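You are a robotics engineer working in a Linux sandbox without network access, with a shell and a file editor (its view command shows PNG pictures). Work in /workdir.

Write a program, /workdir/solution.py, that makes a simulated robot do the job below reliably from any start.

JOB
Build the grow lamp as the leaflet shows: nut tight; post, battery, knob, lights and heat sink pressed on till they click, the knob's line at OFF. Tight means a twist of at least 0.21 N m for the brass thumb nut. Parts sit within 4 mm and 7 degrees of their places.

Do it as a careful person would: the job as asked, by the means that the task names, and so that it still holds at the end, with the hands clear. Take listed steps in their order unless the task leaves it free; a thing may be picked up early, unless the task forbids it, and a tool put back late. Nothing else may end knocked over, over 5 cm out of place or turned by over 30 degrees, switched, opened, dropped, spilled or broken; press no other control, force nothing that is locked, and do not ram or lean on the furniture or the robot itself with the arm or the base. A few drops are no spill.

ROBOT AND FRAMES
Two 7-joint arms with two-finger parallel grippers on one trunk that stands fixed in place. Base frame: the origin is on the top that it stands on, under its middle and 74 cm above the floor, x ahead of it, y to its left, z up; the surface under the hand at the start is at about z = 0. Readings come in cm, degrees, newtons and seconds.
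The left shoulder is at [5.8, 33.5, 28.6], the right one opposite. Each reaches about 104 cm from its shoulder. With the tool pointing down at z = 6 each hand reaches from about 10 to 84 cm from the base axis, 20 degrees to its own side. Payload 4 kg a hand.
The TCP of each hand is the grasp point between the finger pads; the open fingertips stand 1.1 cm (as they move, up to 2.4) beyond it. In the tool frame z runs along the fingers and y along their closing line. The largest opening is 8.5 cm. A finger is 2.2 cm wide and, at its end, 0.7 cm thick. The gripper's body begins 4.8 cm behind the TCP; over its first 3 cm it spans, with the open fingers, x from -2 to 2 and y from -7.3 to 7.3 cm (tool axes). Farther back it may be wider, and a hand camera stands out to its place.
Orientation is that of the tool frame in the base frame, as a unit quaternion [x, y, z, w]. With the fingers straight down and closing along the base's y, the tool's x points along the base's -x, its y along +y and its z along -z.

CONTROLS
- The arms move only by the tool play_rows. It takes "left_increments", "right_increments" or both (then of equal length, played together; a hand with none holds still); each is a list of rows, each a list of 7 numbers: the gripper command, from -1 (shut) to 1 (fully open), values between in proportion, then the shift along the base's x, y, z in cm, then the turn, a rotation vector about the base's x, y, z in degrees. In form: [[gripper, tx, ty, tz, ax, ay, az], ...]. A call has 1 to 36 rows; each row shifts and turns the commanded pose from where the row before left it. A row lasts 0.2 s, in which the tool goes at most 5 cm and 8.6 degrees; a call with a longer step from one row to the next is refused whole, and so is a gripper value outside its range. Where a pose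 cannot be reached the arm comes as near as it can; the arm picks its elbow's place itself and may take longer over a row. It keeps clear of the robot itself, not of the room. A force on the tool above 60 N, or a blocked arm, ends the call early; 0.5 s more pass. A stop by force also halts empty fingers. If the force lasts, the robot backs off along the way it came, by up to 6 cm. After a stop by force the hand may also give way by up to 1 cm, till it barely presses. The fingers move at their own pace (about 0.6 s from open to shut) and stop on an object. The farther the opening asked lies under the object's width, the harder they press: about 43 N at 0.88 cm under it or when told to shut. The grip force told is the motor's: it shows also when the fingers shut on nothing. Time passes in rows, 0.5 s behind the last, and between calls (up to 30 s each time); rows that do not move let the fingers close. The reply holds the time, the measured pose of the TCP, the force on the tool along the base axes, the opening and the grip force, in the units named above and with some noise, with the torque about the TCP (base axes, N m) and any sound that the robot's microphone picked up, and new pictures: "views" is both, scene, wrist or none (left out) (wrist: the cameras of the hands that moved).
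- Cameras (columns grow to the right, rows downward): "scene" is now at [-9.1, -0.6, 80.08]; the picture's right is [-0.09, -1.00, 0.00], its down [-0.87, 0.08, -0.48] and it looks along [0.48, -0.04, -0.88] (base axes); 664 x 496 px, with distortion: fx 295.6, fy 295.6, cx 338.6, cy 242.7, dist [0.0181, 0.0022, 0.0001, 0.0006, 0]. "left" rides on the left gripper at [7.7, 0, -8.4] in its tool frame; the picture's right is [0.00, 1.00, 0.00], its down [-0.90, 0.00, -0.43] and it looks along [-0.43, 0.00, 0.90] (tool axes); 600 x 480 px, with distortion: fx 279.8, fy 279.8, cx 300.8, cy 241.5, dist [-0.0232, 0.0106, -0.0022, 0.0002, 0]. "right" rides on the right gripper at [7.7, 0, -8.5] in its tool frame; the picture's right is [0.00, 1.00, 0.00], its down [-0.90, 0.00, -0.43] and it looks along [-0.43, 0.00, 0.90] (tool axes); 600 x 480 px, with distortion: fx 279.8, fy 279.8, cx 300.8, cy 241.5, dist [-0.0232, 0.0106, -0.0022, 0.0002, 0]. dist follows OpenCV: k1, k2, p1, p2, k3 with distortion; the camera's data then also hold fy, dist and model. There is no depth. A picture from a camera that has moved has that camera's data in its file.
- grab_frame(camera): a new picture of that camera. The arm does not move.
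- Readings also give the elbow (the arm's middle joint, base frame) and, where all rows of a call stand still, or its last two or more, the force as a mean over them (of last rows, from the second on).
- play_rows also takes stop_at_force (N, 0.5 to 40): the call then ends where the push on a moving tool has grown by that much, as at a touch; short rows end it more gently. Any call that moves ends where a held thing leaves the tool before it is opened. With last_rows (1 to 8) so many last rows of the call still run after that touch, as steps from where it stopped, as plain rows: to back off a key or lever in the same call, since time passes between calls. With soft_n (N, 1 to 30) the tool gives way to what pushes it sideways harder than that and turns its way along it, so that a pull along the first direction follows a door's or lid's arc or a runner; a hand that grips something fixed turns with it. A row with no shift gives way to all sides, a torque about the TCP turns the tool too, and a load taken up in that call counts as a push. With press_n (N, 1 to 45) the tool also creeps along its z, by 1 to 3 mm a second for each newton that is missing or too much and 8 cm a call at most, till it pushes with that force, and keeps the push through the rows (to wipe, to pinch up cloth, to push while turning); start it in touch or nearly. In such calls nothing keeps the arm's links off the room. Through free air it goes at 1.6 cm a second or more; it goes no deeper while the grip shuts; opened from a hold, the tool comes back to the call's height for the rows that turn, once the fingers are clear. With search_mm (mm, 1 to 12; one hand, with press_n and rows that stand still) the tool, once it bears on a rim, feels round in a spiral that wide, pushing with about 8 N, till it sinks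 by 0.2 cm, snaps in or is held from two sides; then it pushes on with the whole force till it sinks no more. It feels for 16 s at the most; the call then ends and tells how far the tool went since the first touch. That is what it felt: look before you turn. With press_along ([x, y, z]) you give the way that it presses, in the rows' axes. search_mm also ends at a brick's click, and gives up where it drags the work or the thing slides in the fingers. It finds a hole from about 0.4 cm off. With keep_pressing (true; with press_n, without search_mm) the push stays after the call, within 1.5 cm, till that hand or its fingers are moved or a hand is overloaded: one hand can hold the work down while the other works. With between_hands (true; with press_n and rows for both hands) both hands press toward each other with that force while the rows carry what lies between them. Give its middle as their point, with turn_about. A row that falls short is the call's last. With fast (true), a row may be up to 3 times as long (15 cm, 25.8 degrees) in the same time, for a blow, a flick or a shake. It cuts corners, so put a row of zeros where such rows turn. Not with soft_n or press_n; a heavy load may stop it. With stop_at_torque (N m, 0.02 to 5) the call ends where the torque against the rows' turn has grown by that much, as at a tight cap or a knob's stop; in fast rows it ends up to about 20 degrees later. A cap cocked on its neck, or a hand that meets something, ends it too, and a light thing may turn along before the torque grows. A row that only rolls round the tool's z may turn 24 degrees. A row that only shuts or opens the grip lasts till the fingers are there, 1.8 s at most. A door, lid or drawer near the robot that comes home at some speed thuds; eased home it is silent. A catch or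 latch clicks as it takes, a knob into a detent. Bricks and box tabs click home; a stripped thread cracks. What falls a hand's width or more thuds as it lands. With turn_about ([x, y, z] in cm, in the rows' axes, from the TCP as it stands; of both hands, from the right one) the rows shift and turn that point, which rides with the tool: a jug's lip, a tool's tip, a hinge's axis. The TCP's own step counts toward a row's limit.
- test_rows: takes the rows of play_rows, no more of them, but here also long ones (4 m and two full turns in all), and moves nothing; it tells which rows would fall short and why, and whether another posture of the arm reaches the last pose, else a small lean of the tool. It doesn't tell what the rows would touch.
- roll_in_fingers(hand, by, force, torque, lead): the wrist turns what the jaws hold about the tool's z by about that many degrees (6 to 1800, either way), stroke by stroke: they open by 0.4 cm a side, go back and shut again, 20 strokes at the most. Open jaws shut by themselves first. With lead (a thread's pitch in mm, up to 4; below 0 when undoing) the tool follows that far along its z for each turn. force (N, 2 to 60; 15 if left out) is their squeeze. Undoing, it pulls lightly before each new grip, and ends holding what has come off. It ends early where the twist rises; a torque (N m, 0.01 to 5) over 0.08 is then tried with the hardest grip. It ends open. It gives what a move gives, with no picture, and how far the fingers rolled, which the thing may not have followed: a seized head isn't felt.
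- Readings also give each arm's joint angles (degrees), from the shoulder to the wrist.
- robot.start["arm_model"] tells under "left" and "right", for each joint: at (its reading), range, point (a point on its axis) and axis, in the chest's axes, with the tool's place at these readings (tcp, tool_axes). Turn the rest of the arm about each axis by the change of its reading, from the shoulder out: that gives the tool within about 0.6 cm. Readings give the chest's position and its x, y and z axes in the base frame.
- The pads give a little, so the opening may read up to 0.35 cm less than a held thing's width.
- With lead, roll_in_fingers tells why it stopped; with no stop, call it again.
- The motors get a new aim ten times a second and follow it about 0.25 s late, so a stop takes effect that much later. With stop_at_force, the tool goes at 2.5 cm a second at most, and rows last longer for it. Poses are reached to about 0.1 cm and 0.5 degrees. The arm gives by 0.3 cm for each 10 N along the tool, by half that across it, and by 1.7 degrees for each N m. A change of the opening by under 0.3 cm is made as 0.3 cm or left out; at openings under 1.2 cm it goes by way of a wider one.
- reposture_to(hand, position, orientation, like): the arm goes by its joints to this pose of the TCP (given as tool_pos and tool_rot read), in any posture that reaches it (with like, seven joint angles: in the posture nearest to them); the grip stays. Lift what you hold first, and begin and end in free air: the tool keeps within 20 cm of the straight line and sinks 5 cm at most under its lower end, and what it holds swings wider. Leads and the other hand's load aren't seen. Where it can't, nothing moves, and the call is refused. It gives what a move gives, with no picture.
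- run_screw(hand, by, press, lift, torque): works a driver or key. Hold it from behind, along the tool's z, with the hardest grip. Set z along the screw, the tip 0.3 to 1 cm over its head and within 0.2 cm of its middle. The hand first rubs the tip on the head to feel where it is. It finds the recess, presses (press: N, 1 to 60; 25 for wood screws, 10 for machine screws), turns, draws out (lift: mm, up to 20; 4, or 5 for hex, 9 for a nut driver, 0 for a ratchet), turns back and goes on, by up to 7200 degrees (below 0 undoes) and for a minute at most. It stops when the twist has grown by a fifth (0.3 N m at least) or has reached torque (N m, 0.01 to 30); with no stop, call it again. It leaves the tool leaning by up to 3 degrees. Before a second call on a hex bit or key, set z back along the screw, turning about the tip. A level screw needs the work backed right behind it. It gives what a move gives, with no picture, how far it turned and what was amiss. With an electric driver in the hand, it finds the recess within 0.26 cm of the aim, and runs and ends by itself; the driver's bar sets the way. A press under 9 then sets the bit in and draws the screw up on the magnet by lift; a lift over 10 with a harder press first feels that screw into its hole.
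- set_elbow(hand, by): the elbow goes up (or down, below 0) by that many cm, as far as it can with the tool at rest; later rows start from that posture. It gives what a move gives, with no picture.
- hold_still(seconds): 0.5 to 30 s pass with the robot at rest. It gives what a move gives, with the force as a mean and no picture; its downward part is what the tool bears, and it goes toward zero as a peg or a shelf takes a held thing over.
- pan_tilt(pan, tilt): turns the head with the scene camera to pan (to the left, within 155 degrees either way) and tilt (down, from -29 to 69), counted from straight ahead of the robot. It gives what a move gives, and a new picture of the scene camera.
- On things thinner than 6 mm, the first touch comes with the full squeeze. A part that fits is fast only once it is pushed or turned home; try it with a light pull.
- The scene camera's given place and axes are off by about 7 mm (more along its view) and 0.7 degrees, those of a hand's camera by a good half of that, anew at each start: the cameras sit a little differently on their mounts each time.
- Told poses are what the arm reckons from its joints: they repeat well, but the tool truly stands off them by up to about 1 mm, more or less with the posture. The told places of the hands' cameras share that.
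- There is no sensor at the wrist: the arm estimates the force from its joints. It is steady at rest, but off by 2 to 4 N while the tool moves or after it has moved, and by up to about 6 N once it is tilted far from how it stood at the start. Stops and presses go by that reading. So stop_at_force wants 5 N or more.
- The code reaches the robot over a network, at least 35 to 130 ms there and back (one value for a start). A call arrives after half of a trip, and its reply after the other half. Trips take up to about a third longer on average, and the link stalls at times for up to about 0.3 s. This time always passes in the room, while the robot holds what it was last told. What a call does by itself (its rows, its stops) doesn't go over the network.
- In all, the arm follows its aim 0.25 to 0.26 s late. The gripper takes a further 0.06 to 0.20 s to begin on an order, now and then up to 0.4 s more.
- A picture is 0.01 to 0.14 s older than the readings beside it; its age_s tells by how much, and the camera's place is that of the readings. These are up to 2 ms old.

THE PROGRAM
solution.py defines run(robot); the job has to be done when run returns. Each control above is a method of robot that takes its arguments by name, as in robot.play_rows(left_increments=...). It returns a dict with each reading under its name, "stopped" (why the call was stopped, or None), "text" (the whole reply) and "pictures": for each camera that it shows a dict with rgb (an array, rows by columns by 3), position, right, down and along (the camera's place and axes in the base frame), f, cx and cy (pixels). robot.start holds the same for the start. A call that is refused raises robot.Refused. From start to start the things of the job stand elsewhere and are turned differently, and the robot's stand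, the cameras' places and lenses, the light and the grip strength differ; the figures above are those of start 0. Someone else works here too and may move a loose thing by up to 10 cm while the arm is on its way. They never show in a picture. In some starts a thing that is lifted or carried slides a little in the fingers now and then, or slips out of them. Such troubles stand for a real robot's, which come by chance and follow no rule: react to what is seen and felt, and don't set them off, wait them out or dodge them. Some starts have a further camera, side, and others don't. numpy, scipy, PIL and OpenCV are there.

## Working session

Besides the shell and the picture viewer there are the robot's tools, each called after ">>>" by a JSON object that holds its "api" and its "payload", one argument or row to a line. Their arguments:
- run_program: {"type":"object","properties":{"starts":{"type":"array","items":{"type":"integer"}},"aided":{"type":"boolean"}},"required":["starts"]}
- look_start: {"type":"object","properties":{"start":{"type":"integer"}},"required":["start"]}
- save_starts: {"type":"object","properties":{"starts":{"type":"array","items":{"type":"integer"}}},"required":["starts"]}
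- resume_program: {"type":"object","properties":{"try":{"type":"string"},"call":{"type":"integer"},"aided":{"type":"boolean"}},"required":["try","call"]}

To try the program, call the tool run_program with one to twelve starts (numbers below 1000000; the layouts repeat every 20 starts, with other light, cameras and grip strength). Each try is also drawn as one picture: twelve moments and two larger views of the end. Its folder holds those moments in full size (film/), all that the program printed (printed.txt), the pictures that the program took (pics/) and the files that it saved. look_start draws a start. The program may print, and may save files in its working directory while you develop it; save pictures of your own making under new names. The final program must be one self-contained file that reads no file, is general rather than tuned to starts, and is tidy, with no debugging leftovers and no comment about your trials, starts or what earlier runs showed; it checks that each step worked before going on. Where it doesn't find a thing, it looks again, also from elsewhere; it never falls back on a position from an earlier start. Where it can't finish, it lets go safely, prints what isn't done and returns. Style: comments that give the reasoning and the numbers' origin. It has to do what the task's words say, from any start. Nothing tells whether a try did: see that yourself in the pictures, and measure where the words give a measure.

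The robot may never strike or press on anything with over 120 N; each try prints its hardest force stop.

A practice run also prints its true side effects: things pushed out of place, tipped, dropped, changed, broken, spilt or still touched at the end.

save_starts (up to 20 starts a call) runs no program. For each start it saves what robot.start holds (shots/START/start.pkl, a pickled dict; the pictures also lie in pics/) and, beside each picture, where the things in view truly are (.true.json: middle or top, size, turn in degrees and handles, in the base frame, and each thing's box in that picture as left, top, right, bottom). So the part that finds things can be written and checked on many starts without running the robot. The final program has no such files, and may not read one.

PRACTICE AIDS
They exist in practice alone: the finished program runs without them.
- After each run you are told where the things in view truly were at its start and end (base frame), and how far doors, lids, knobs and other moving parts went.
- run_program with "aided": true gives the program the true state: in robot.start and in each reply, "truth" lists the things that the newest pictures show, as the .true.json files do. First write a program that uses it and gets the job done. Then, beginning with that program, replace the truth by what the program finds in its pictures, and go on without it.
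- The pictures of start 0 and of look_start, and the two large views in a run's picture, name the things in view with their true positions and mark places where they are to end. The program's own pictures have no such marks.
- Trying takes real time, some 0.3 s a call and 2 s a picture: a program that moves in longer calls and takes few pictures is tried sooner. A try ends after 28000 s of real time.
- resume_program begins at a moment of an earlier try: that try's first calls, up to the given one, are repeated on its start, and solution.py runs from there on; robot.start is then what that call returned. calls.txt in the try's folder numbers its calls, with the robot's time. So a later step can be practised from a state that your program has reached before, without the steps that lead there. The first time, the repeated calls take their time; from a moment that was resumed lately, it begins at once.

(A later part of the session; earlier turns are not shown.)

```bash
cd /workdir; sed -n 341,660p src/80_job.py
```

```text
    def let_go(self, arm, opening):
        arm.fingers(opening)
        arm.held = None
        # The first row takes back what a press has left of its push.
        arm.move([arm.pose, backed(arm.pose, 1.0), backed(arm.pose, STANDOFF)], 2.5)

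    def set_down(self, arm, step, goal, T):
        """Leaves the held part at the goal, with the tool at about T."""
        self.travel(arm, shifted(self.tool_for(arm, step, T, goal), 2 * Z))
        self.follow_held(arm, [arm.look()])
        T = self.tool_for(arm, step, T, goal)
        arm.move([shifted(T, 1.5 * Z), shifted(T, 0.3 * Z)], 1.0, stop_at_force=12)
        self.touch_down(arm, 6)
        part = Body(arm.held.shape, frame(arm.pose[:3, 3], T[:3, :3]) @ arm.held.pose)
        self.scene.put(step.part, settled(part) if goal[2, 2] > 0.8 else part)
        self.let_go(arm, arm.width + 1.6)

    def put_away(self, arm, step):
        """Leaves the held part at a free place, upright if the grip allows it.  If it has
        slid up past the fingertips, it falls the last few millimetres."""
        part, rests, options = Body(arm.held.shape, arm.pose @ arm.held.pose), KINDS[step.part].rests, []
        for goals in self.resting_poses(step.part, part, rests + (ON_END,)):
            for goal in goals:
                T = goal @ inverse(arm.held.pose)
                fall = max(lowest(Body(part.shape, goal)) + 0.1 - lowest(hand_at(T, arm.width)), 0)
                goal, T = shifted(goal, fall * Z), shifted(T, fall * Z)
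                cost = pose_cost(arm, T, (arm.width, arm.width + 1.6), self.obstacles()) + 3 * (1 - goal[2, 2] + fall)
                options += [(cost, goal, T)] * bool(cost < np.inf)
            if any(cost < 8 for cost, _, _ in options):
                break
        if not options:
            raise Lost('there is no place to leave it')
        self.set_down(arm, step.unmarked, *min(options, key=lambda option: option[0])[1:])

    # ---- fitting a part

    def tool_for(self, arm, step, near, goal=None):
        """The tool's pose that brings the held part to the goal (its seat, if none is
        given), closest to the given one."""
        goal, held = self.scene.seat(step) if goal is None else goal, near @ arm.held.pose
        if step.period:
            goal = min((goal @ spin for spin in step.spins), key=lambda T: np.linalg.norm(offset(held, T)[3:]))
        else:
            goal = frame(goal[:3, 3], turn_onto(held[:3, 2], goal[:3, 2]) @ held[:3, :3])
        return goal @ inverse(arm.held.pose)

    def line_up(self, arm, step, T):
        """Brings the held part over its seat, by pictures that show both.  The first is
        taken from the side, as the part may hide the seat from above."""
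        hover, views = (step.entry + 0.9) * Z, []
        for _ in range(7):
            T = self.tool_for(arm, step, T)
            if not views:
                asides = [shifted(T, hover + Z + side * T[:3, 1]) for side in (3.5, -3.5, 0)]
                self.travel(arm, min(asides, key=lambda P: arm.strain(P) + 3 * (P is asides[2])
                                     + way_clear(hand_at(P, arm.width), self.obstacles(), Z, 1)))
            else:
                arm.move([shifted(T, hover + 0.5 * Z)] * (len(views) == 1) + [shifted(T, hover)], 1.5)
            views.append(arm.look())
            self.follow_held(arm, views[-2:])
            if not self.follow(step.on, views):
                self.locate('foot', arm)
                views = []
                continue
            T = self.tool_for(arm, step, T)
            if len(views) > 1 and not apart(views[-1].tool @ arm.held.pose, shifted(T, hover) @ arm.held.pose,
                                            0.05 + 0.05 * len(views), 1.5):
                return T
        raise Setback(f'it does not come over its seat on the {step.on}')

    def bear_down(self, arm, force):
        """Presses down till the tool sinks no more."""
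        for _ in range(4):
            z = arm.pose[2, 3]
            arm.press(force)
            if z - arm.pose[2, 3] < 0.25 or arm.reply['stopped']:
                break
        self.feel(arm)

    def touch_down(self, arm, force):
        """The same from free air, where a slanting tool may feel up to 6 N already."""
        self.bear_down(arm, force + np.clip(arm.upward_force - 1, 0, 5))

    def insert(self, arm, step, T):
        """Lowers the part into its seat with a light push."""
        for _ in range(2):
            T = self.line_up(arm, step, T)
            arm.move([shifted(T, (step.entry + 0.15) * Z)], 1.0, stop_at_force=15)
            self.touch_down(arm, 8)
            if arm.pose[2, 3] - T[2, 3] > step.lodged and not self.clicked():
                arm.press(12, search_mm=3)
                arm.yield_to_sides()
                self.bear_down(arm, 10)
            height = arm.pose[2, 3] - T[2, 3]
            if height < step.lodged or self.clicked():
                if height > step.proud + 0.25 and not step.clicks:
                    self.bear_down(arm, 16)
                return
            arm.move([arm.pose, shifted(arm.pose, (step.entry + 1) * Z)], 1.0)
        raise Setback('it does not go in')

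    def clicked(self):
        return sum(arm.clicks for arm in self.arms) > self.clicks_before

    def press_home(self, arm, forces):
        for force in forces:
            if not self.clicked():
                arm.press(force)

    def lay_finger(self, arm, T, force):
        """Brings the shut fingertips down on what lies at T."""
        arm.opening = 0
        self.travel(arm, shifted(T, 2.5 * Z))
        arm.move([shifted(T, 0.4 * Z)], 1.0, stop_at_force=force + 2)
        self.touch_down(arm, force)

    def poke(self, name):
        """Presses a part home with the shut fingertips, which can't slide on it as a grip does."""
        body = self.scene.things[name]
        top = apply(body.pose, (0, 0, body.shape.corners[:, 2].max()))
        arm, T = plan_poke(sorted(self.arms, key=lambda arm: arm in self.parked), top + 0.2 * Z, self.obstacles(name))
        self.pokes += 1
        if arm is None:
            raise Setback('no finger reaches it')
        self.lay_finger(arm, T, 10)
        self.press_home(arm, (22, 32, 40, 45))
        for _ in range(2):      # the force is read up to 4 N high, and a tight fit takes 45: add 5 N at a time
            if not self.clicked():
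                arm.shove(5 * GIVE)
        arm.move([arm.pose, shifted(arm.pose, STANDOFF * Z)], 3.0)

    def shift(self, name):
        """Moves a part that no grip reaches into the open, with the shut fingertips."""
        arm, T, way, pushing = plan_shift(sorted(self.arms, key=lambda arm: arm in self.parked),
                                          self.scene.things[name], self.obstacles(name), self.shifts)
        self.shifts.append(way)
        if pushing:
            arm.opening = 0
            self.travel(arm, backed(T, STANDOFF))
            arm.move([T], 1.0, stop_at_force=7)
        else:
            self.lay_finger(arm, T, min(4 + 2 * len(self.shifts), 10))
        arm.move([shifted(arm.order, way)], 0.4, stop_at_force=15)
        clear = shifted(arm.pose, -0.1 * way)
        arm.move([arm.pose, clear, backed(clear, STANDOFF)], 2.0)
        arm.opening, self.fell = OPEN, True
        self.locate(name)

    def tighten(self, arm):
        """Spins the nut down its 1.25 mm thread, six turns in all.  Asks for 0.35 N m, well
        over the 0.21 that count as tight, and well under the 0.6 at which the pads slip."""
        arm.held = None
        for torque in (0.35,) * 4 + (0.27,):
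            z = arm.pose[2, 3]
            stopped = arm.take(self.robot.roll_in_fingers(
                hand=arm.side, by=1080, force=15, torque=torque, lead=1.25))['stopped']
            if stopped or arm.pose[2, 3] > z + 0.1:
                break
        arm.order, arm.opening = arm.pose, arm.width
        return 'twist' in (stopped or '')

    def release(self, arm, step):
        """Lets go of a part in its seat, and makes it fast if the grip can.  Gives whether it is."""
        name, width = step.part, arm.held_width
        if step.clicks and slant(arm.pose) < 25:
            # Above some 30 N a part slides in the fingers; on the post they bear on its collar.
            self.press_home(arm, (18, 28, 38, 45) if width < 1.5 else (18, 28))
        self.feel(arm)
        self.scene.put(name, Body(arm.held.shape, self.tool_for(arm, step, arm.pose) @ arm.held.pose))
        fast = self.tighten(arm) if name == 'nut' else self.clicked() or not step.clicks
        self.let_go(arm, width + 1.3)
        return fast

    def inspect(self, step):
        """Checks in pictures that a part sits in its seat; if it isn't there, finds it."""
        arm = next(arm for arm in self.arms if arm not in self.parked)
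        for look in range(3):
            views = self.look_round(self.scene.seat(step)[:3, 3], arm) if look else [arm.look()]
            there, seen = self.follow(step.on, views), self.follow(step.part, views)
            if seen and self.scene.seated(step.part, 0.35):
                return
            if look and (there or seen):
                break
            if look == 1:       # the lamp has been moved, and the part may have gone with it
                self.locate('foot', arm)
                self.scene.put(step.part, Body(KINDS[step.part].shape, self.scene.seat(step)))
        if not seen:
            self.locate(step.part)
        raise Setback('it does not sit in its seat')

    def turn_in_seat(self, step):
        """Takes a part again without lifting it, to tighten the nut or to set the knob."""
        part = self.scene.things[step.part]
        goals = [self.scene.seat(step) @ spin for spin in step.spins]
        plan = plan_move(self.arms, step, part, goals, self.obstacles(step.part), self.failed, (0,))
        if not plan:
            raise Setback('no grip reaches it')
        if not self.grip(plan):
            return False
        if step.period:
            arm = plan.arm
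            arm.move([frame(arm.order[:3, 3], self.tool_for(arm, step, arm.order)[:3, :3])], stop_at_torque=0.5)
        return self.release(plan.arm, step)

    def mount(self, step):
        """One try at a step.  Gives True when the part is in its seat and fast."""
        name = step.part
        if name not in self.scene.things:
            self.locate(name)
        in_seat = self.scene.seated(name, step.lodged)
        if not in_seat or not (name == 'nut' or self.clicked() or step.clicks and self.pokes < 2):
            self.clicks_before, self.pokes = sum(arm.clicks for arm in self.arms), 0
            plan, direct = self.choose(step)
            if plan is None:
                self.shift(name)
            if plan is None or not self.grip(plan):
                return False
            arm = plan.arm
            arm.move([shifted(arm.order, 1.0 * Z)], 1.0)
            self.follow_held(arm, [arm.look()])
            if not direct:
                self.set_down(arm, plan.step, plan.goal, plan.goal @ plan.grasp)
                self.detours += 1
                return False
            self.insert(arm, step, plan.goal @ plan.grasp)
            fast = self.release(arm, step)
        elif name == 'nut' or name == 'knob' and self.clicked():
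            fast = self.turn_in_seat(step)
        else:
            fast = False
        if step.clicks and not self.clicked():
            self.poke(name)
        self.inspect(step)
        if not (fast or self.clicked()):
            if name == 'battery':       # its top and bottom look alike, but it clicks only the right way up
                self.scene.put(name, rolled(self.scene.things[name], 180))
            raise Setback('it is not fast')
        if name == 'knob' and abs(self.scene.misfit(name)[3]) > 4.5:
            raise Setback('its line is not at OFF')
        return True

    def recover(self, step):
        """After a setback: nothing in the hands, and the part's place known."""
        for arm in self.arms:
            if arm.held and arm.width > arm.held_width - 0.5:
                self.put_away(arm, step)
            elif arm.held:
                self.scene.put(step.part, Body(arm.held.shape, arm.pose @ arm.held.pose))
                arm.held, self.fell = None, True
                arm.move([arm.pose, shifted(arm.pose, 3 * Z)])
                arm.opening = OPEN
                self.locate(step.part)

    def complete(self, step):
        """Tries a step till it is done."""
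        self.failed, self.shifts, self.pokes, self.detours, self.fell = [], [], 0, 0, False
        self.clicks_before, losses = sum(arm.clicks for arm in self.arms), 0
        for _ in range(16):
            self.grips = []
            try:
                self.recover(step)
                if self.mount(step):
                    return self.scene.built.append(step.part)
            except (Setback, self.robot.Refused) as setback:
                print(f'{step.part}: {setback}')
                self.failed += self.grips
                losses += isinstance(setback, Lost)
                if losses > 1:
                    break
        raise Setback(f'the {step.part} could not be put on')

    def check_saucer(self):
        """The saucer only lies in its ring, with 0.2 cm of play: what fell may have knocked it out."""
        step = STEP_OF['saucer']
        views = self.look_round(self.scene.seat(step)[:3, 3])
        self.follow('foot', views)
        self.scene.built.remove('saucer')
        if self.follow('saucer', views) and self.scene.seated('saucer', 0.25) and self.scene.misfit('saucer')[0] < 0.3:
            self.scene.built.append('saucer')
        else:
            self.complete(step)

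    def build(self):
        self.survey()
        for step in STEPS:
            self.complete(step)
            if self.fell and step.part != 'saucer':
                self.check_saucer()

    def finish(self):
        """Leaves both hands empty and clear of the work."""
        for arm in sorted(self.arms, key=lambda arm: not arm.held):
            try:
                if arm.held:
                    self.give_up(arm)
                self.park(arm)
            except (Setback, self.robot.Refused) as trouble:
                print(f'The {arm.side} arm is not parked: {trouble}.')

    def give_up(self, arm):
        """Lets go of a part for good: at a free place, or else on whatever is under it."""
        try:
            self.put_away(arm, next(step for step in STEPS if KINDS[step.part].shape is arm.held.shape))
        except (Setback, self.robot.Refused):
            if arm.width > arm.held_width - 0.5:
                depth = min(lowest(mover) for mover in movers(arm, arm.order))
                arm.move([shifted(arm.order, -depth * Z)], 0.5, stop_at_force=7)
            self.let_go(arm, arm.width + 1.6)


def run(robot):
    builder = Builder(robot)
    try:
        builder.build()
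    except (Setback, robot.Refused) as trouble:
        print(f'Stopped: {trouble}.')
    builder.finish()
    missing = [step.part for step in STEPS if step.part not in builder.scene.built]
    print('Not done: ' + ', '.join(missing) if missing else 'The lamp is built.')
```

```bash
cd /workdir; cat src/25_kit.py src/35_search.py
```

```text
# ---------------------------------------------------------------- the kit
# Sizes were measured in close-up pictures.  Each thing's origin is at its bottom,
# and in the finished lamp all of them have the foot's heading.

DECK = 1.2                  # the foot's top
SOCKET, RING, BAY, PIN = (-8.5, 2.5), (1.5, 2.0), (-7.5, -4.2), (8.5, -4.2)
HOLES = {'red': 6.2, 'blue': 10.0, 'white': 13.8}       # along the head, as its labels say
HEAD_TOP = 1.38
TRAY_FLOOR = 0.4
STANDS = {'post': (5.5, 2.0), 'spacer': (-6.0, -8.0)}       # holder and peg on the yellow tray
O = (0, 0)


def foot_shape():
    s = Shape().prism(O, (22.7, 13.7), 0, DECK, edges='').rounding((23, 14), DECK, 0.3)
    s.prism(SOCKET, (3.09, 3.09), DECK, 4.6).mark(SOCKET, (2.27, 2.27), 4.6)
    s.prism(RING, 3.74, DECK, 1.72, edges='bt').mark(RING, 3.54, 1.72)
    s.prism(BAY, (5.7, 3.5), DECK, 2.0).mark(BAY, (5.16, 2.96), 2.0)
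    s.prism(PIN, 0.27, DECK, 2.2, edges='st')
    for x, y in itertools.product((-10, -4, 6, 10), (-1.2, 2, 6)):
        s.spot((x, y, DECK), 'olive')
    return s


def tray_shape(colour):
    s = Shape().prism(O, (24, 28), 0, TRAY_FLOOR, edges='')
    for k, (length, out) in enumerate(((25, 14.5), (29, 12.5)) * 2):
        side = frame(R=turn(90 * k * Z))
        s.prism((0, out - 0.35), (length - 1, 0.7), 0, 1.45, edges='', pose=side)
        s.line(*apply(side, [(x, out, 1.35) for x in (2 - length / 2, length / 2 - 2)]), Z)
        for x in (-0.4, -0.15, 0.15, 0.4):
            s.spot(apply(side, (x * length, out - 1.8, TRAY_FLOOR)), colour)
    return s


def yellow_tray_shape():
    """With the post's holder and the spacer's peg."""
    s = tray_shape('yellow').prism(STANDS['post'], (3.3, 3.3), TRAY_FLOOR, 3.4, paint='wood')
    return s.prism(STANDS['spacer'], 0.33, TRAY_FLOOR, 1.4, edges='t')


def grey_tray_shape():
    """With three wooden rings for the lights."""
    s = tray_shape('grey')
    for x in (-6.5, 0, 6.5):
        s.prism((x, -8.5), 1.6, TRAY_FLOOR, 1.4, paint='wood')
    return s


def leaflet_shape():
    """An A3 sheet on a stand, leaning back from its lower edge."""
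    board = frame(0.35 * Z, turn(-27 * X))
    s = Shape().prism((0, 0.15), (42, 0.3), 0, 29.7, pose=board).prism((0, 3), (40, 4), 0, 0.2, edges='')
    for x, z in itertools.product((-20.3, 20.3), (4, 9, 14)):
        s.spot(apply(board, (x, 0, z)), 'paper', -board[:3, 1])
    for x in np.linspace(-20, 20, 9):       # the bare table just before it tells its depth
        s.spot(apply(board, (x, 0, 0.4)), 'paper', -board[:3, 1]).spot((x, -0.8, 0), 'wood')
    return s.spot((-22.5, 1, 0), 'wood').spot((22.5, 1, 0), 'wood')


def head_shape():
    s = Shape().prism(O, (2.7, 2.7), 0, 2.0).mark(O, (1.22, 1.22), 2.0).mark(O, (1.22, 1.22), 0, -1)
    s.prism((2.55, 0), (2.4, 1.75), 0, 1.72, edges='t')
    s.prism((10, 0), (12.4, 4.8), 0, HEAD_TOP)
    for x in HOLES.values():
        s.mark((x, 0), 0.95, HEAD_TOP).mark((x, 0), 0.95, 0, -1)
        s.spot((x, 1.7, HEAD_TOP), 'white').spot((x, 1.7, 0), 'white', -Z).spot((x, -1.7, 0), 'white', -Z)
    for x, colour in ((HOLES['red'], 'line'), (HOLES['blue'], 'label')):
        s.mark((x, -1.86), (3.18, 1.13), HEAD_TOP)
        s.spot((x - 1.2, -1.86, HEAD_TOP), colour).spot((x + 1.2, -1.86, HEAD_TOP), colour)
    for x in (4.33, 15.67):
        s.prism((x, 0), (0.3, 3.73), HEAD_TOP, 1.87, edges='t')
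    return s.spot((2.5, 0, 1.72), 'white').spot((2.5, 0, 0), 'white', -Z)


def sink_shape():
    """A hollow lid with eight fins; of the inner ones only the ends show well."""
    s = Shape().prism(O, (12.3, 4.7), 0, 1.6, edges='bs', paint='black').mark(O, (11.8, 4.2), 0, -1)
    fins = np.linspace(-2.25, 2.25, 8)
    for y in fins[[0, -1]]:
        s.prism((0, y), (12.3, 0.2), 1.6, 2.4, edges='st')
    for x in (-6.15, 6.15):
        for a, b in zip(fins, fins[1:]):
            s.line((x, a + 0.1, 1.6), (x, b - 0.1, 1.6), Z, x * X)
        for y in fins[1:-1]:
            s.line((x, y - 0.1, 2.4), (x, y + 0.1, 2.4), Z, x * X)
            for side in (-0.1, 0.1):
                s.line((x, y + side, 1.6), (x, y + side, 2.4), side * Y, x * X)
    for x, y in itertools.product((-5.3, -2, 2, 5.3), (-1.3, 1.3)):
        s.spot((x, y, 2.0), 'black').spot((x, y, 0), 'black', -Z)
    return s


def post_shape():
    s = Shape().prism(O, (1.8, 1.8), 0, 12.0, edges='bs').prism(O, (2.7, 2.7), 12.0, 12.5)
    s.prism(O, (1.2, 1.2), 12.5, 14.35).prism(O, 0.35, 14.35, 16.6, edges='st')
    for side in (X, Y, -X, -Y):
        s.spot(side + 12.5 * Z, 'steel')
        for z in (4.5, 7.5, 10.5):
            s.spot(0.9 * side + z * Z, 'steel', side)
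    return s


def battery_shape():
    """Green all over but for the lettering on its long sides."""
    s = Shape().prism(O, (5.0, 2.8), 0, 2.8)
    for x, y in itertools.product((-2.15, 2.15), (-1, 1)):
        s.spot((x, y * 0.8, 2.8), 'green').spot((x, y * 0.8, 0), 'green', -Z).spot((x, y * 1.4, 1.4), 'green', y * Y)
    return s.spot((2.5, 0, 1.4), 'green', X).spot((-2.5, 0, 1.4), 'green', -X)


# The strokes of "7.4 V", as (x, z) on the battery's -y side.
LETTERING = (((-1.85, 2.18), (-1.15, 2.18), (-1.62, 1.15)), ((-0.8, 1.15), (-0.8, 1.25)),
             ((0.1, 1.15), (0.1, 2.2), (-0.5, 1.43), (0.3, 1.43)), ((0.98, 2.2), (1.4, 1.15), (1.83, 2.2)))


def knob_shape():
    s = Shape().prism(O, 1.4, 0, 1.6, paint='shaded').prism(O, 1.4, 1.6, 1.8, 1.28, edges='t')
    s.mark((0, 0.65), (0.2, 1.1), 1.8)
    for x, y in ((-0.75, 0), (0.75, 0), (0, -0.75)):
        s.spot((x, y, 1.8), 'white').spot((x, y, 0), 'white', -Z)
    return s


def washer_shape(radius, bore, z0, z1, colour):
    s = Shape().prism(O, radius, z0, z1, paint=colour).mark(O, bore, z1)
    return s.spots_round((radius + bore) / 2, z1, colour).spots_round((radius + bore) / 2, z0, colour, -1)


def nut_shape():
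    return washer_shape(1.5, 0.42, 0.4, 1.4, 'brass').prism(O, 0.85, 0, 0.4, edges='bs').mark(O, 0.42, 0, -1)


def saucer_shape():
    s = Shape().prism(O, 3.12, 0, 2.0, 3.9, paint='clay').mark(O, 3.47, 2.0)
    return s.spots_round(2.1, 2.0, 'clay').spots_round(2.1, 0, 'clay', -1)


def light_shape(colour):
    s = Shape().prism(O, 1.3, 1.0, 2.2, paint='shaded' if colour == 'white' else colour)
    s.prism(O, 0.88, 0.3, 1.0, edges='s', paint='cream').prism(O, 0.58, 0, 0.3, 0.88, edges='bs')
    return s.spots_round(0.7, 2.2, colour).spot((0, 0, 2.2), colour).spots_round(0.3, 0, 'glowing', -1)


UPRIGHT, UPSIDE_DOWN, ON_SIDE, ON_END = (0, 0, 0), (180, 0, 0), (90, 0, 0), (0, 90, 0)
ON_STEM = (59, 0, 0)        # a light on the rims of its cap and its stem
ON_EDGE = (ON_END, (0, -90, 0), ON_SIDE)
ATILT = ((0, 30, 0), (0, -30, 0), (30, 0, 0))       # let go like this, a squat part drops upright
SQUAT = ('battery', 'knob', 'spacer', 'nut')


@dataclass(eq=False)
class Kind:
    """What is known of a thing before it is seen."""
    shape: Shape
    period: float               # the turn about its z after which it is the same; 0 if round
    colour: str = None          # a colour that always shows near its middle
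    rests: tuple = (UPRIGHT,)   # the ways that it can lie,
    propped: tuple = ()         # and lean on something after a fall, if it is long


ANY_WAY = (UPRIGHT, UPSIDE_DOWN, ON_SIDE)
KINDS = {
    'foot': Kind(foot_shape(), 360),
    'yellow tray': Kind(yellow_tray_shape(), 360),
    'grey tray': Kind(grey_tray_shape(), 360),
    'leaflet': Kind(leaflet_shape(), 360),
    'saucer': Kind(saucer_shape(), 0, 'clay', (UPRIGHT, UPSIDE_DOWN)),
    'battery': Kind(battery_shape(), 180, 'green', (UPRIGHT, ON_END)),
    'knob': Kind(knob_shape(), 0, 'white', ANY_WAY),
    'post': Kind(post_shape(), 90, None, (UPRIGHT, (88, 0, 0)), ((68, 0, 0), (110, 0, 0))),
    'head': Kind(head_shape(), 360, 'white', ANY_WAY + ((-90, 0, 0),)),
    'spacer': Kind(washer_shape(1.1, 0.65, 0, 0.8, 'dark'), 0, 'dark', (UPRIGHT, ON_SIDE)),
    'nut': Kind(nut_shape(), 0, 'brass', ANY_WAY),
    **{colour + ' light': Kind(light_shape(colour), 0, colour, ANY_WAY + (ON_STEM,)) for colour in HOLES},
    'heat sink': Kind(sink_shape(), 180, 'black', ANY_WAY),
}


@dataclass(eq=False)
class Hold:
    """A way to take a part: across width, with the pads on the band from low to high."""
    width: float
    low: float
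    high: float
    yaws: tuple = (0,)      # of the tool about the part's z, besides those that symmetry gives
    x: float = 0.0
    cost: float = 0.0

    @property
    def middle(self):
        return np.array([self.x, 0, (self.low + self.high) / 2])


@dataclass(eq=False)
class Step:
    """One step of the leaflet."""
    part: str
    on: str             # what carries it
    seat: tuple         # where its origin ends, in that thing's frame
    entry: float        # how far above that it first meets anything,
    lodged: float       # below what height it has found its way in,
    proud: float        # and at what height it rests under a light push
    holds: tuple
    period: int = 0     # it may be seated at any multiple of this turn; 0 at any turn
    clicks: bool = True

    @property
    def spins(self):
        return [frame(R=turn(angle * Z)) for angle in range(0, 360, self.period or 15)]

    @property
    def unmarked(self):
        """The step for a part that is only moved about, when the knob's line is no matter."""
        return replace(self, period=0, holds=[replace(self.holds[0], yaws=(0,))]) if self.part == 'knob' else self


STEPS = (
    Step('saucer', 'foot', (*RING, DECK), 0.5, 0.22, 0, (Hold(7.8, 0.7, 2.0),), clicks=False),
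    Step('battery', 'foot', (*BAY, DECK), 0.8, 0.35, 0.1, (Hold(2.8, 1.1, 2.8), Hold(5.0, 1.1, 2.8, (90,), cost=0.5)), 180),
    Step('knob', 'foot', (*PIN, DECK), 1.0, 0.55, 0.2, (Hold(2.8, 0.35, 1.6, tuple(range(0, 360, 15))),), 360),
    Step('post', 'foot', (*SOCKET, DECK), 3.4, 0.7, 0.15, (Hold(1.2, 12.6, 14.35), Hold(1.8, 8.5, 11.0, cost=2)), 90),
    Step('head', 'post', (0, 0, 12.5), 4.1, 1.2, 0,
         (Hold(2.7, 0.35, 2.0, (0, 180)), Hold(4.8, 0.2, 1.38, (0, 180), 7.4, 1.5)), 360, clicks=False),
    Step('spacer', 'head', (0, 0, 2.0), 2.1, 1.4, 0, (Hold(2.2, 0.15, 0.8),), clicks=False),
    Step('nut', 'head', (0, 0, 2.8), 1.3, 1.08, 0.8, (Hold(3.0, 0.4, 1.4),), clicks=False),
    *(Step(colour + ' light', 'head', (x, 0, HEAD_TOP - 1.0), 1.0, 0.82, 0.4, (Hold(2.6, 1.15, 2.2),))
      for colour, x in HOLES.items()),
    Step('heat sink', 'head', (10, 0, HEAD_TOP), 1.15, 0.45, 0.15, (Hold(4.7, 0.5, 2.4),), 180),
)
STEP_OF = {step.part: step for step in STEPS}
DROOP = 2.5         # degrees by which the head hangs on the post till the nut is tight


# ---------------------------------------------------------------- finding things

def batches(places, views, radius):
    """Each view with batches of the places that it shows, in its camera's frame."""
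    for view in views:
        back = inverse(view.camera)
        middles = np.float32(apply(back, places))
        some = np.flatnonzero(view.within(view.pixels(middles), -8 * radius) & (middles[:, 2] > 5))
        for i in range(0, len(some), 4000):
            yield view, back[:3, :3], some[i:i + 4000], middles[some[i:i + 4000], None]


def colour_about(colour, places, views, offsets, gather):
    """The share of the views that show the colour at the offsets from each place: at any
    of them or on average, as gather has it."""
    found, sought = np.zeros(len(places)), np.full(len(places), 0.2)
    for view, back, some, middles in batches(places, views, 0):
        weight = sample(view.open_pixels, view.pixels(middles))[:, 0]
        found[some] += weight * gather(sample(view.likeness(colour), view.pixels(middles + np.float32(offsets @ back.T))), 1)
        sought[some] += weight
    return found / sought


def telling(shape, R):
    """Which of the shape's spots have a known colour when it is turned by R: steel
    mirrors whatever is about, unless it faces up."""
    _, N, colours = shape.spots
    return (colours != 'steel') | (N @ R[2] > 0.6)


def colour_match(shape, R, places, views):
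    """For the shape turned by R with its middle at each of the places: the share
    of its spots facing the cameras that have their colours."""
    if not shape.spots:
        return np.ones(len(places))
    P, N, colours = (column[telling(shape, R)] for column in shape.spots)
    P, N = (P - shape.middle) @ R.T, N @ R.T
    found, sought = np.zeros(len(places)), np.ones(len(places))
    for view, back, some, middles in batches(places, views, shape.radius):
        front = unit(view.camera[:3, 3] - places[some]) @ N.T > 0.3
        for colour in set(colours[front.any(0)]):
            k = (colours == colour) & front.any(0)
            uv = view.pixels(middles + np.float32(P[k] @ back.T))
            weight = front[:, k] * view.within(uv) * sample(view.open_pixels, uv)
            found[some] += (weight * sample(view.likeness(colour), uv)).sum(1)
            sought[some] += weight.sum(1)
    return found / sought


def edge_match(shape, R, places, views, step):
    """The same for its edges: how well they run with the pictures' grain, blurred
    to suit the step between the places."""
    edges = [column[::len(column) // 160 + 1] for column in shape.edges]
    found, sought = np.zeros(len(places)), np.full(len(places), 10.0)
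    for view, back, some, middles in batches(places, views, shape.radius):
        front = facing(edges, (view.camera[:3, 3] - places[some]) @ R + shape.middle)
        k = front.any(0)
        P, along = (np.float32(v[k] @ R.T @ back.T) for v in (edges[0] - shape.middle, edges[1]))
        Q = middles + P
        uv = view.pixels(Q)
        du, dv = np.moveaxis(along[:, :2] - Q[..., :2] / np.maximum(Q[..., 2:], 1) * along[:, 2:], 2, 0)
        weight = front[:, k] * view.within(uv) * sample(view.open_pixels, uv)
        blur = round(0.55 * step * view.lens['f'] / np.median(middles[..., 2]) + 0.5)
        grain = sample(view.grain(min(blur, 8)), uv)
        run = (grain[..., 0] * (du * du - dv * dv) + grain[..., 1] * 2 * du * dv) / (du * du + dv * dv + 1e-9)
        found[some] += (weight * np.minimum(run, 0.8)).sum(1)
        sought[some] += weight.sum(1)
    return found / sought


def best_views(point, views, count=4):
    """The views that show a point from nearest by."""
    def distance(view):
        Q = apply(inverse(view.camera), point)
        uv = view.pixels(Q)
        shown = Q[2] > 2 and view.within(uv, 20) and sample(view.open_pixels, uv[None, None])[0, 0] > 0.5
        return np.linalg.norm(Q) + 100 * (not shown)
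    return sorted(views, key=distance)[:count]


def colours_shown(body, views):
    """The share of the body's spots in plain sight that have their colours."""
    found, sought = 0.3, 0.3
    for view in views if body.shape.spots else ():
        P, N, colours = body.shape.spots
        T = view.place(body)
        eye = apply(inverse(T), view.camera[:3, 3])
        uv = view.pixels(apply(inverse(view.camera) @ T, P))
        seen = ((unit(eye - P) * N).sum(1) > 0.3) & view.within(uv) & ~body.shape.hides(P, eye, -0.08)
        for k in np.flatnonzero(seen & telling(body.shape, T[:3, :3]) & view.unblocked(apply(T, P), body)):
            # In the hand's shadow, or turned from the light, a face is a third as bright;
            # and at a low angle the window's glare leaves a third of its colour.
            tones = sample(view.tones, uv[None, k:k + 1]) * [[1, 1, 1], [1.7, 1.7, 1], [3, 3, 1]]
            found += max(likeness(tones, colours[k])[0, 0], 0.75 * (likeness(tones, colours[k], 1.2) * [1, 0.9, 0.8]).max())
            sought += 1
    return found / sought


def colour_beyond(body, colour, views):
    """The share of a halo just outside the body's outline that has the colour still,
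    as when a small model is laid over a piece of something larger."""
    found, sought = 0.0, 1.0
    for view in views:
        Q = apply(inverse(view.camera) @ view.place(body), body.shape.corners)
        if Q[:, 2].min() > 2:
            uv = view.pixels(Q)
            grown = uv[:, None] + Shape.outline(O, 2.5 + 0.3 * view.lens['f'] / Q[:, 2].mean(), 0)[::6, :2]
            hull = cv2.convexHull(np.float32(grown.reshape(-1, 2)))[:, 0]
            halo = np.linspace(hull, np.roll(hull, 1, 0), 8)
            weight = view.within(halo) * sample(view.open_pixels, halo) * np.linalg.norm(halo[1] - halo[0], axis=1)
            found += (weight * sample(view.likeness(colour), halo)).sum()
            sought += weight.sum()
    return found / sought


def read_line(knob, views):
    """The knob turned so that its line lies on the reddest ray of its top, and how
    clearly that ray stands out, from 0 to 1."""
    angles = np.radians(np.arange(0, 360, 2))
    rays = np.array([np.c_[-r * np.sin(angles), r * np.cos(angles), np.full(180, 1.8)] for r in (0.45, 0.65, 0.85, 1.05)])
    redness, total = np.zeros(180), 1e-9
    for view in views:
        T = view.place(knob)
        eye = apply(inverse(T), view.camera[:3, 3]) - 1.8 * Z
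        uv = view.pixels(apply(inverse(view.camera) @ T, rays))
        if unit(eye)[2] > 0.25 and view.within(uv).all():
            weight = 1 / (eye @ eye)
            seen = view.unblocked(apply(T, rays.reshape(-1, 3)), knob).reshape(4, -1)
            redness += weight * (seen * sample(view.tones, uv)[..., 0]).mean(0)
            total += weight
    redness = (redness - np.median(redness)) / total
    peak = np.maximum(redness - 0.6 * redness.max(), 0)
    T = knob.pose @ frame(R=turn(heading([peak @ np.cos(angles), peak @ np.sin(angles)]) * Z))
    return Body(knob.shape, T, knob.in_hand, knob.score), min(redness.max() / 0.08, 1)


def lettered(battery, views):
    """How clearly the lettering stands upright on the battery's sides: about 1 if it is in
    plain sight, 0 if not.  Only this tells the battery's top from its other long faces."""
    x, z = np.mgrid[-2.1:2.11:0.1, 0.4:2.41:0.1].reshape(2, -1)
    strokes = np.vstack([np.linspace(a, b, 12) for line in LETTERING for a, b in itertools.pairwise(line)])
    ink = np.exp(-(cdist(np.c_[x, z], strokes).min(1) / 0.22) ** 2)
    terms, clarity = np.c_[ink, np.ones(len(x)), x, z, z * z], 0.0       # the rest takes up glare and shade
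    for view, side in itertools.product(views, (1, -1)):
        P = apply(battery.pose, np.c_[side * x, np.full(len(x), -1.4 * side), z])
        uv = view.pixels(apply(inverse(view.camera), P))
        slope = -side * unit(view.camera[:3, 3] - P.mean(0)) @ battery.pose[:3, 1]
        seen = view.within(uv) & view.unblocked(P, battery)
        if slope > 0.15 and seen.mean() > 0.6:
            paleness = sample(view.tones, uv[None, seen])[0, :, :2].sum(1)
            clarity += min(slope / 0.4, 1) * np.linalg.lstsq(terms[seen], paleness, rcond=None)[0][0]
    return clarity


def ribbed(sink, views):
    """How clearly fins run along the heat sink's upper face: 1 if they do, 0 on its plain underside."""
    P = np.array([(x, y, 2.0 * (sink.pose[2, 2] > 0)) for x in (-4, -2, 0, 2, 4) for y in (-1, 0, 1)])
    runs = []
    for view in views:
        T = inverse(view.camera) @ sink.pose
        uv = view.pixels(apply(T, P))
        du, dv = unit(view.pixels(apply(T, P + 0.3 * X)) - uv).T
        run = (sample(view.grain(3), uv[None])[0] * np.c_[du * du - dv * dv, 2 * du * dv]).sum(1)
        runs += list(run[view.within(uv) & view.unblocked(apply(sink.pose, P), sink)])
    return np.clip(np.median(runs) / 0.5, 0, 1) if runs else 0.5


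def appraise(body, views, sigma, reaches=COARSE):
    """The body fitted, with a score for how far edges and colours bear it out."""
    body = fit(body, views, sigma, reaches)
    up = views[0].place(body)[2, 2]
    if body.shape is KINDS['knob'].shape:
        body, line = read_line(body, views)
        body = fit(body, views, np.minimum(sigma, 0.5), FINE[2:])
        body.score *= 0.6 + 0.4 * line if up > 0.5 else 0.9
    if body.shape is KINDS['battery'].shape and not body.in_hand:
        # A plain face reads within 0.05 of nothing; so in doubt it lies as it was thought to.
        body = rolled(body, max((0, 90, 180, 270), key=lambda roll: lettered(rolled(body, roll), views) - 0.15 * bool(roll)))
    if body.shape is KINDS['nut'].shape and up < -0.97:
        body.score *= 1.25      # an upright nut has no edge that an overturned one lacks
    if body.shape is KINDS['heat sink'].shape and abs(up) > 0.7 and not body.in_hand:
        body.score *= 1 - 0.35 * abs(ribbed(body, views) - (up > 0))
    body.score *= colours_shown(body, views) ** 0.5
    return body


def refit(body, views, sigmas):
    """The body fitted with the least of these freedoms that explains the pictures
    nearly as well as any, as a free fit also follows every glint and shadow."""
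    best = None
    for sigma in sigmas:
        other = max((appraise(best or body, views, sigma, reaches) for reaches in (COARSE, WIDE)), key=score_of)
        if best is None or other.score > 1.15 * best.score + 0.04:
            best = other
    return best


def tumbled(kind, body, views):
    """The body in the same place, but turned as fits best: one that fell may lean on
    anything, and the outline of a small round one is much the same any way up."""
    best, place = body, np.r_[middle_of(body)[:2], lowest(body)]
    for tilt in (0, 20, 40) if kind.period else range(0, 181, 30):
        for yaw in np.linspace(0, 360, min(round(18 * math.sin(math.radians(tilt))) + 1, 9), endpoint=False):
            R = turn(tilt * turn(yaw * Z) @ X) @ body.pose[:3, :3]
            other = appraise(Body(body.shape, laid(body.shape, R, place)), views, [0.5, 0.5, 0.5, 5, 5, 5], WIDE[2:])
            if lowest(other) > -0.5:
                best = max(best, other, key=score_of)
    return best


def search(kind, views, ground, rests=None, fallen=False):
    """Tries the thing at every place and heading, first by colour, then by edges, and
    fits the best few.  ground(step) gives the places where it might stand."""
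    shape = kind.shape
    step = float(np.clip(shape.radius / 11, 0.35, 1.2))
    places, starts = ground(step), []
    alone = np.ones(len(places))
    if kind.colour:
        star, halo = 0.85 * np.vstack([0 * X, np.eye(3), -np.eye(3)]), Shape.outline(O, shape.radius + 0.9, 0)[::3]
        share = colour_about(kind.colour, places + shape.middle[2] * Z, views, star, np.max)
        places = places[share > max(0.35, 0.7 * share.max(initial=0))]
        alone = 1 - 0.8 * colour_about(kind.colour, places + shape.middle[2] * Z, views, halo, np.mean)
    for rest in rests or kind.rests + kind.propped * fallen:
        period = kind.period if rest in (UPRIGHT, UPSIDE_DOWN) else 360
        tries = []
        count = 4 * math.ceil(math.radians(period) * shape.radius / step / 6)       # square to the table too
        for yaw in np.linspace(0, period, count or 1, endpoint=False):
            R = turn(yaw * Z) @ turn(rest)
            middles = places - ((shape.corners - shape.middle) @ R[2]).min() * Z
            colour = colour_match(shape, R, middles, views)
            good = np.flatnonzero(colour > max(0.3, 0.6 * colour.max(initial=0)))
            worth = alone[good] * colour[good] ** 0.5 * edge_match(shape, R, middles[good], views, step)
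            tries += [(worth[i], yaw, middles[good[i]], R) for i in np.argsort(-worth)[:100]]
        kept = []
        for one in sorted(tries, key=lambda t: -t[0]):
            if len(kept) < (30 if fallen else 3) and all(
                    np.linalg.norm(one[2] - other[2]) > 4 * step or abs(wrap(one[1] - other[1], period or 1)) > 40
                    for other in kept):
                kept.append(one)
        starts += kept

    def weighed(body):
        near = best_views(middle_of(body), views)
        score = body.score * (1 - 0.6 * colour_beyond(body, kind.colour, near) if kind.colour else 1)
        # In doubt, a thing still stands as it was laid out.
        return replace(body, score=score * (1 if body.pose[2, 2] > 0.9 else 0.92))

    def fitted(middle, R):
        if step > 1:        # a large thing has parallel lines, on which a fit from a step off would catch
            close = middle + np.mgrid[-3:4, -3:4, 0:1].reshape(3, -1).T * step / 4
            middle = close[np.argmax(colour_match(shape, R, close, views) * edge_match(shape, R, close, views, step / 4))]
        return appraise(Body(shape, frame(middle - R @ shape.middle, R)), best_views(middle, views),
                        [step, step, 0.1, 0.3, 0.3, 8], (6 * min(step, 0.7) + 2,) + COARSE)

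    least = (0.3 if fallen else 0.6) * max((start[0] for start in starts), default=0)
    fits = [fitted(middle, R) for worth, _, middle, R in starts if worth > least]
    found = sorted(map(weighed, fits), key=score_of, reverse=True)
    if fallen:
        for body in sorted(fits, key=lambda body: -weighed(body).score)[:3]:
            leaning = weighed(tumbled(kind, body, best_views(middle_of(body), views)))
            if leaning.score > 1.1 * found[0].score + 0.04:
                found.insert(0, leaning)
    for view in views:
        view.forget()
    return found
```

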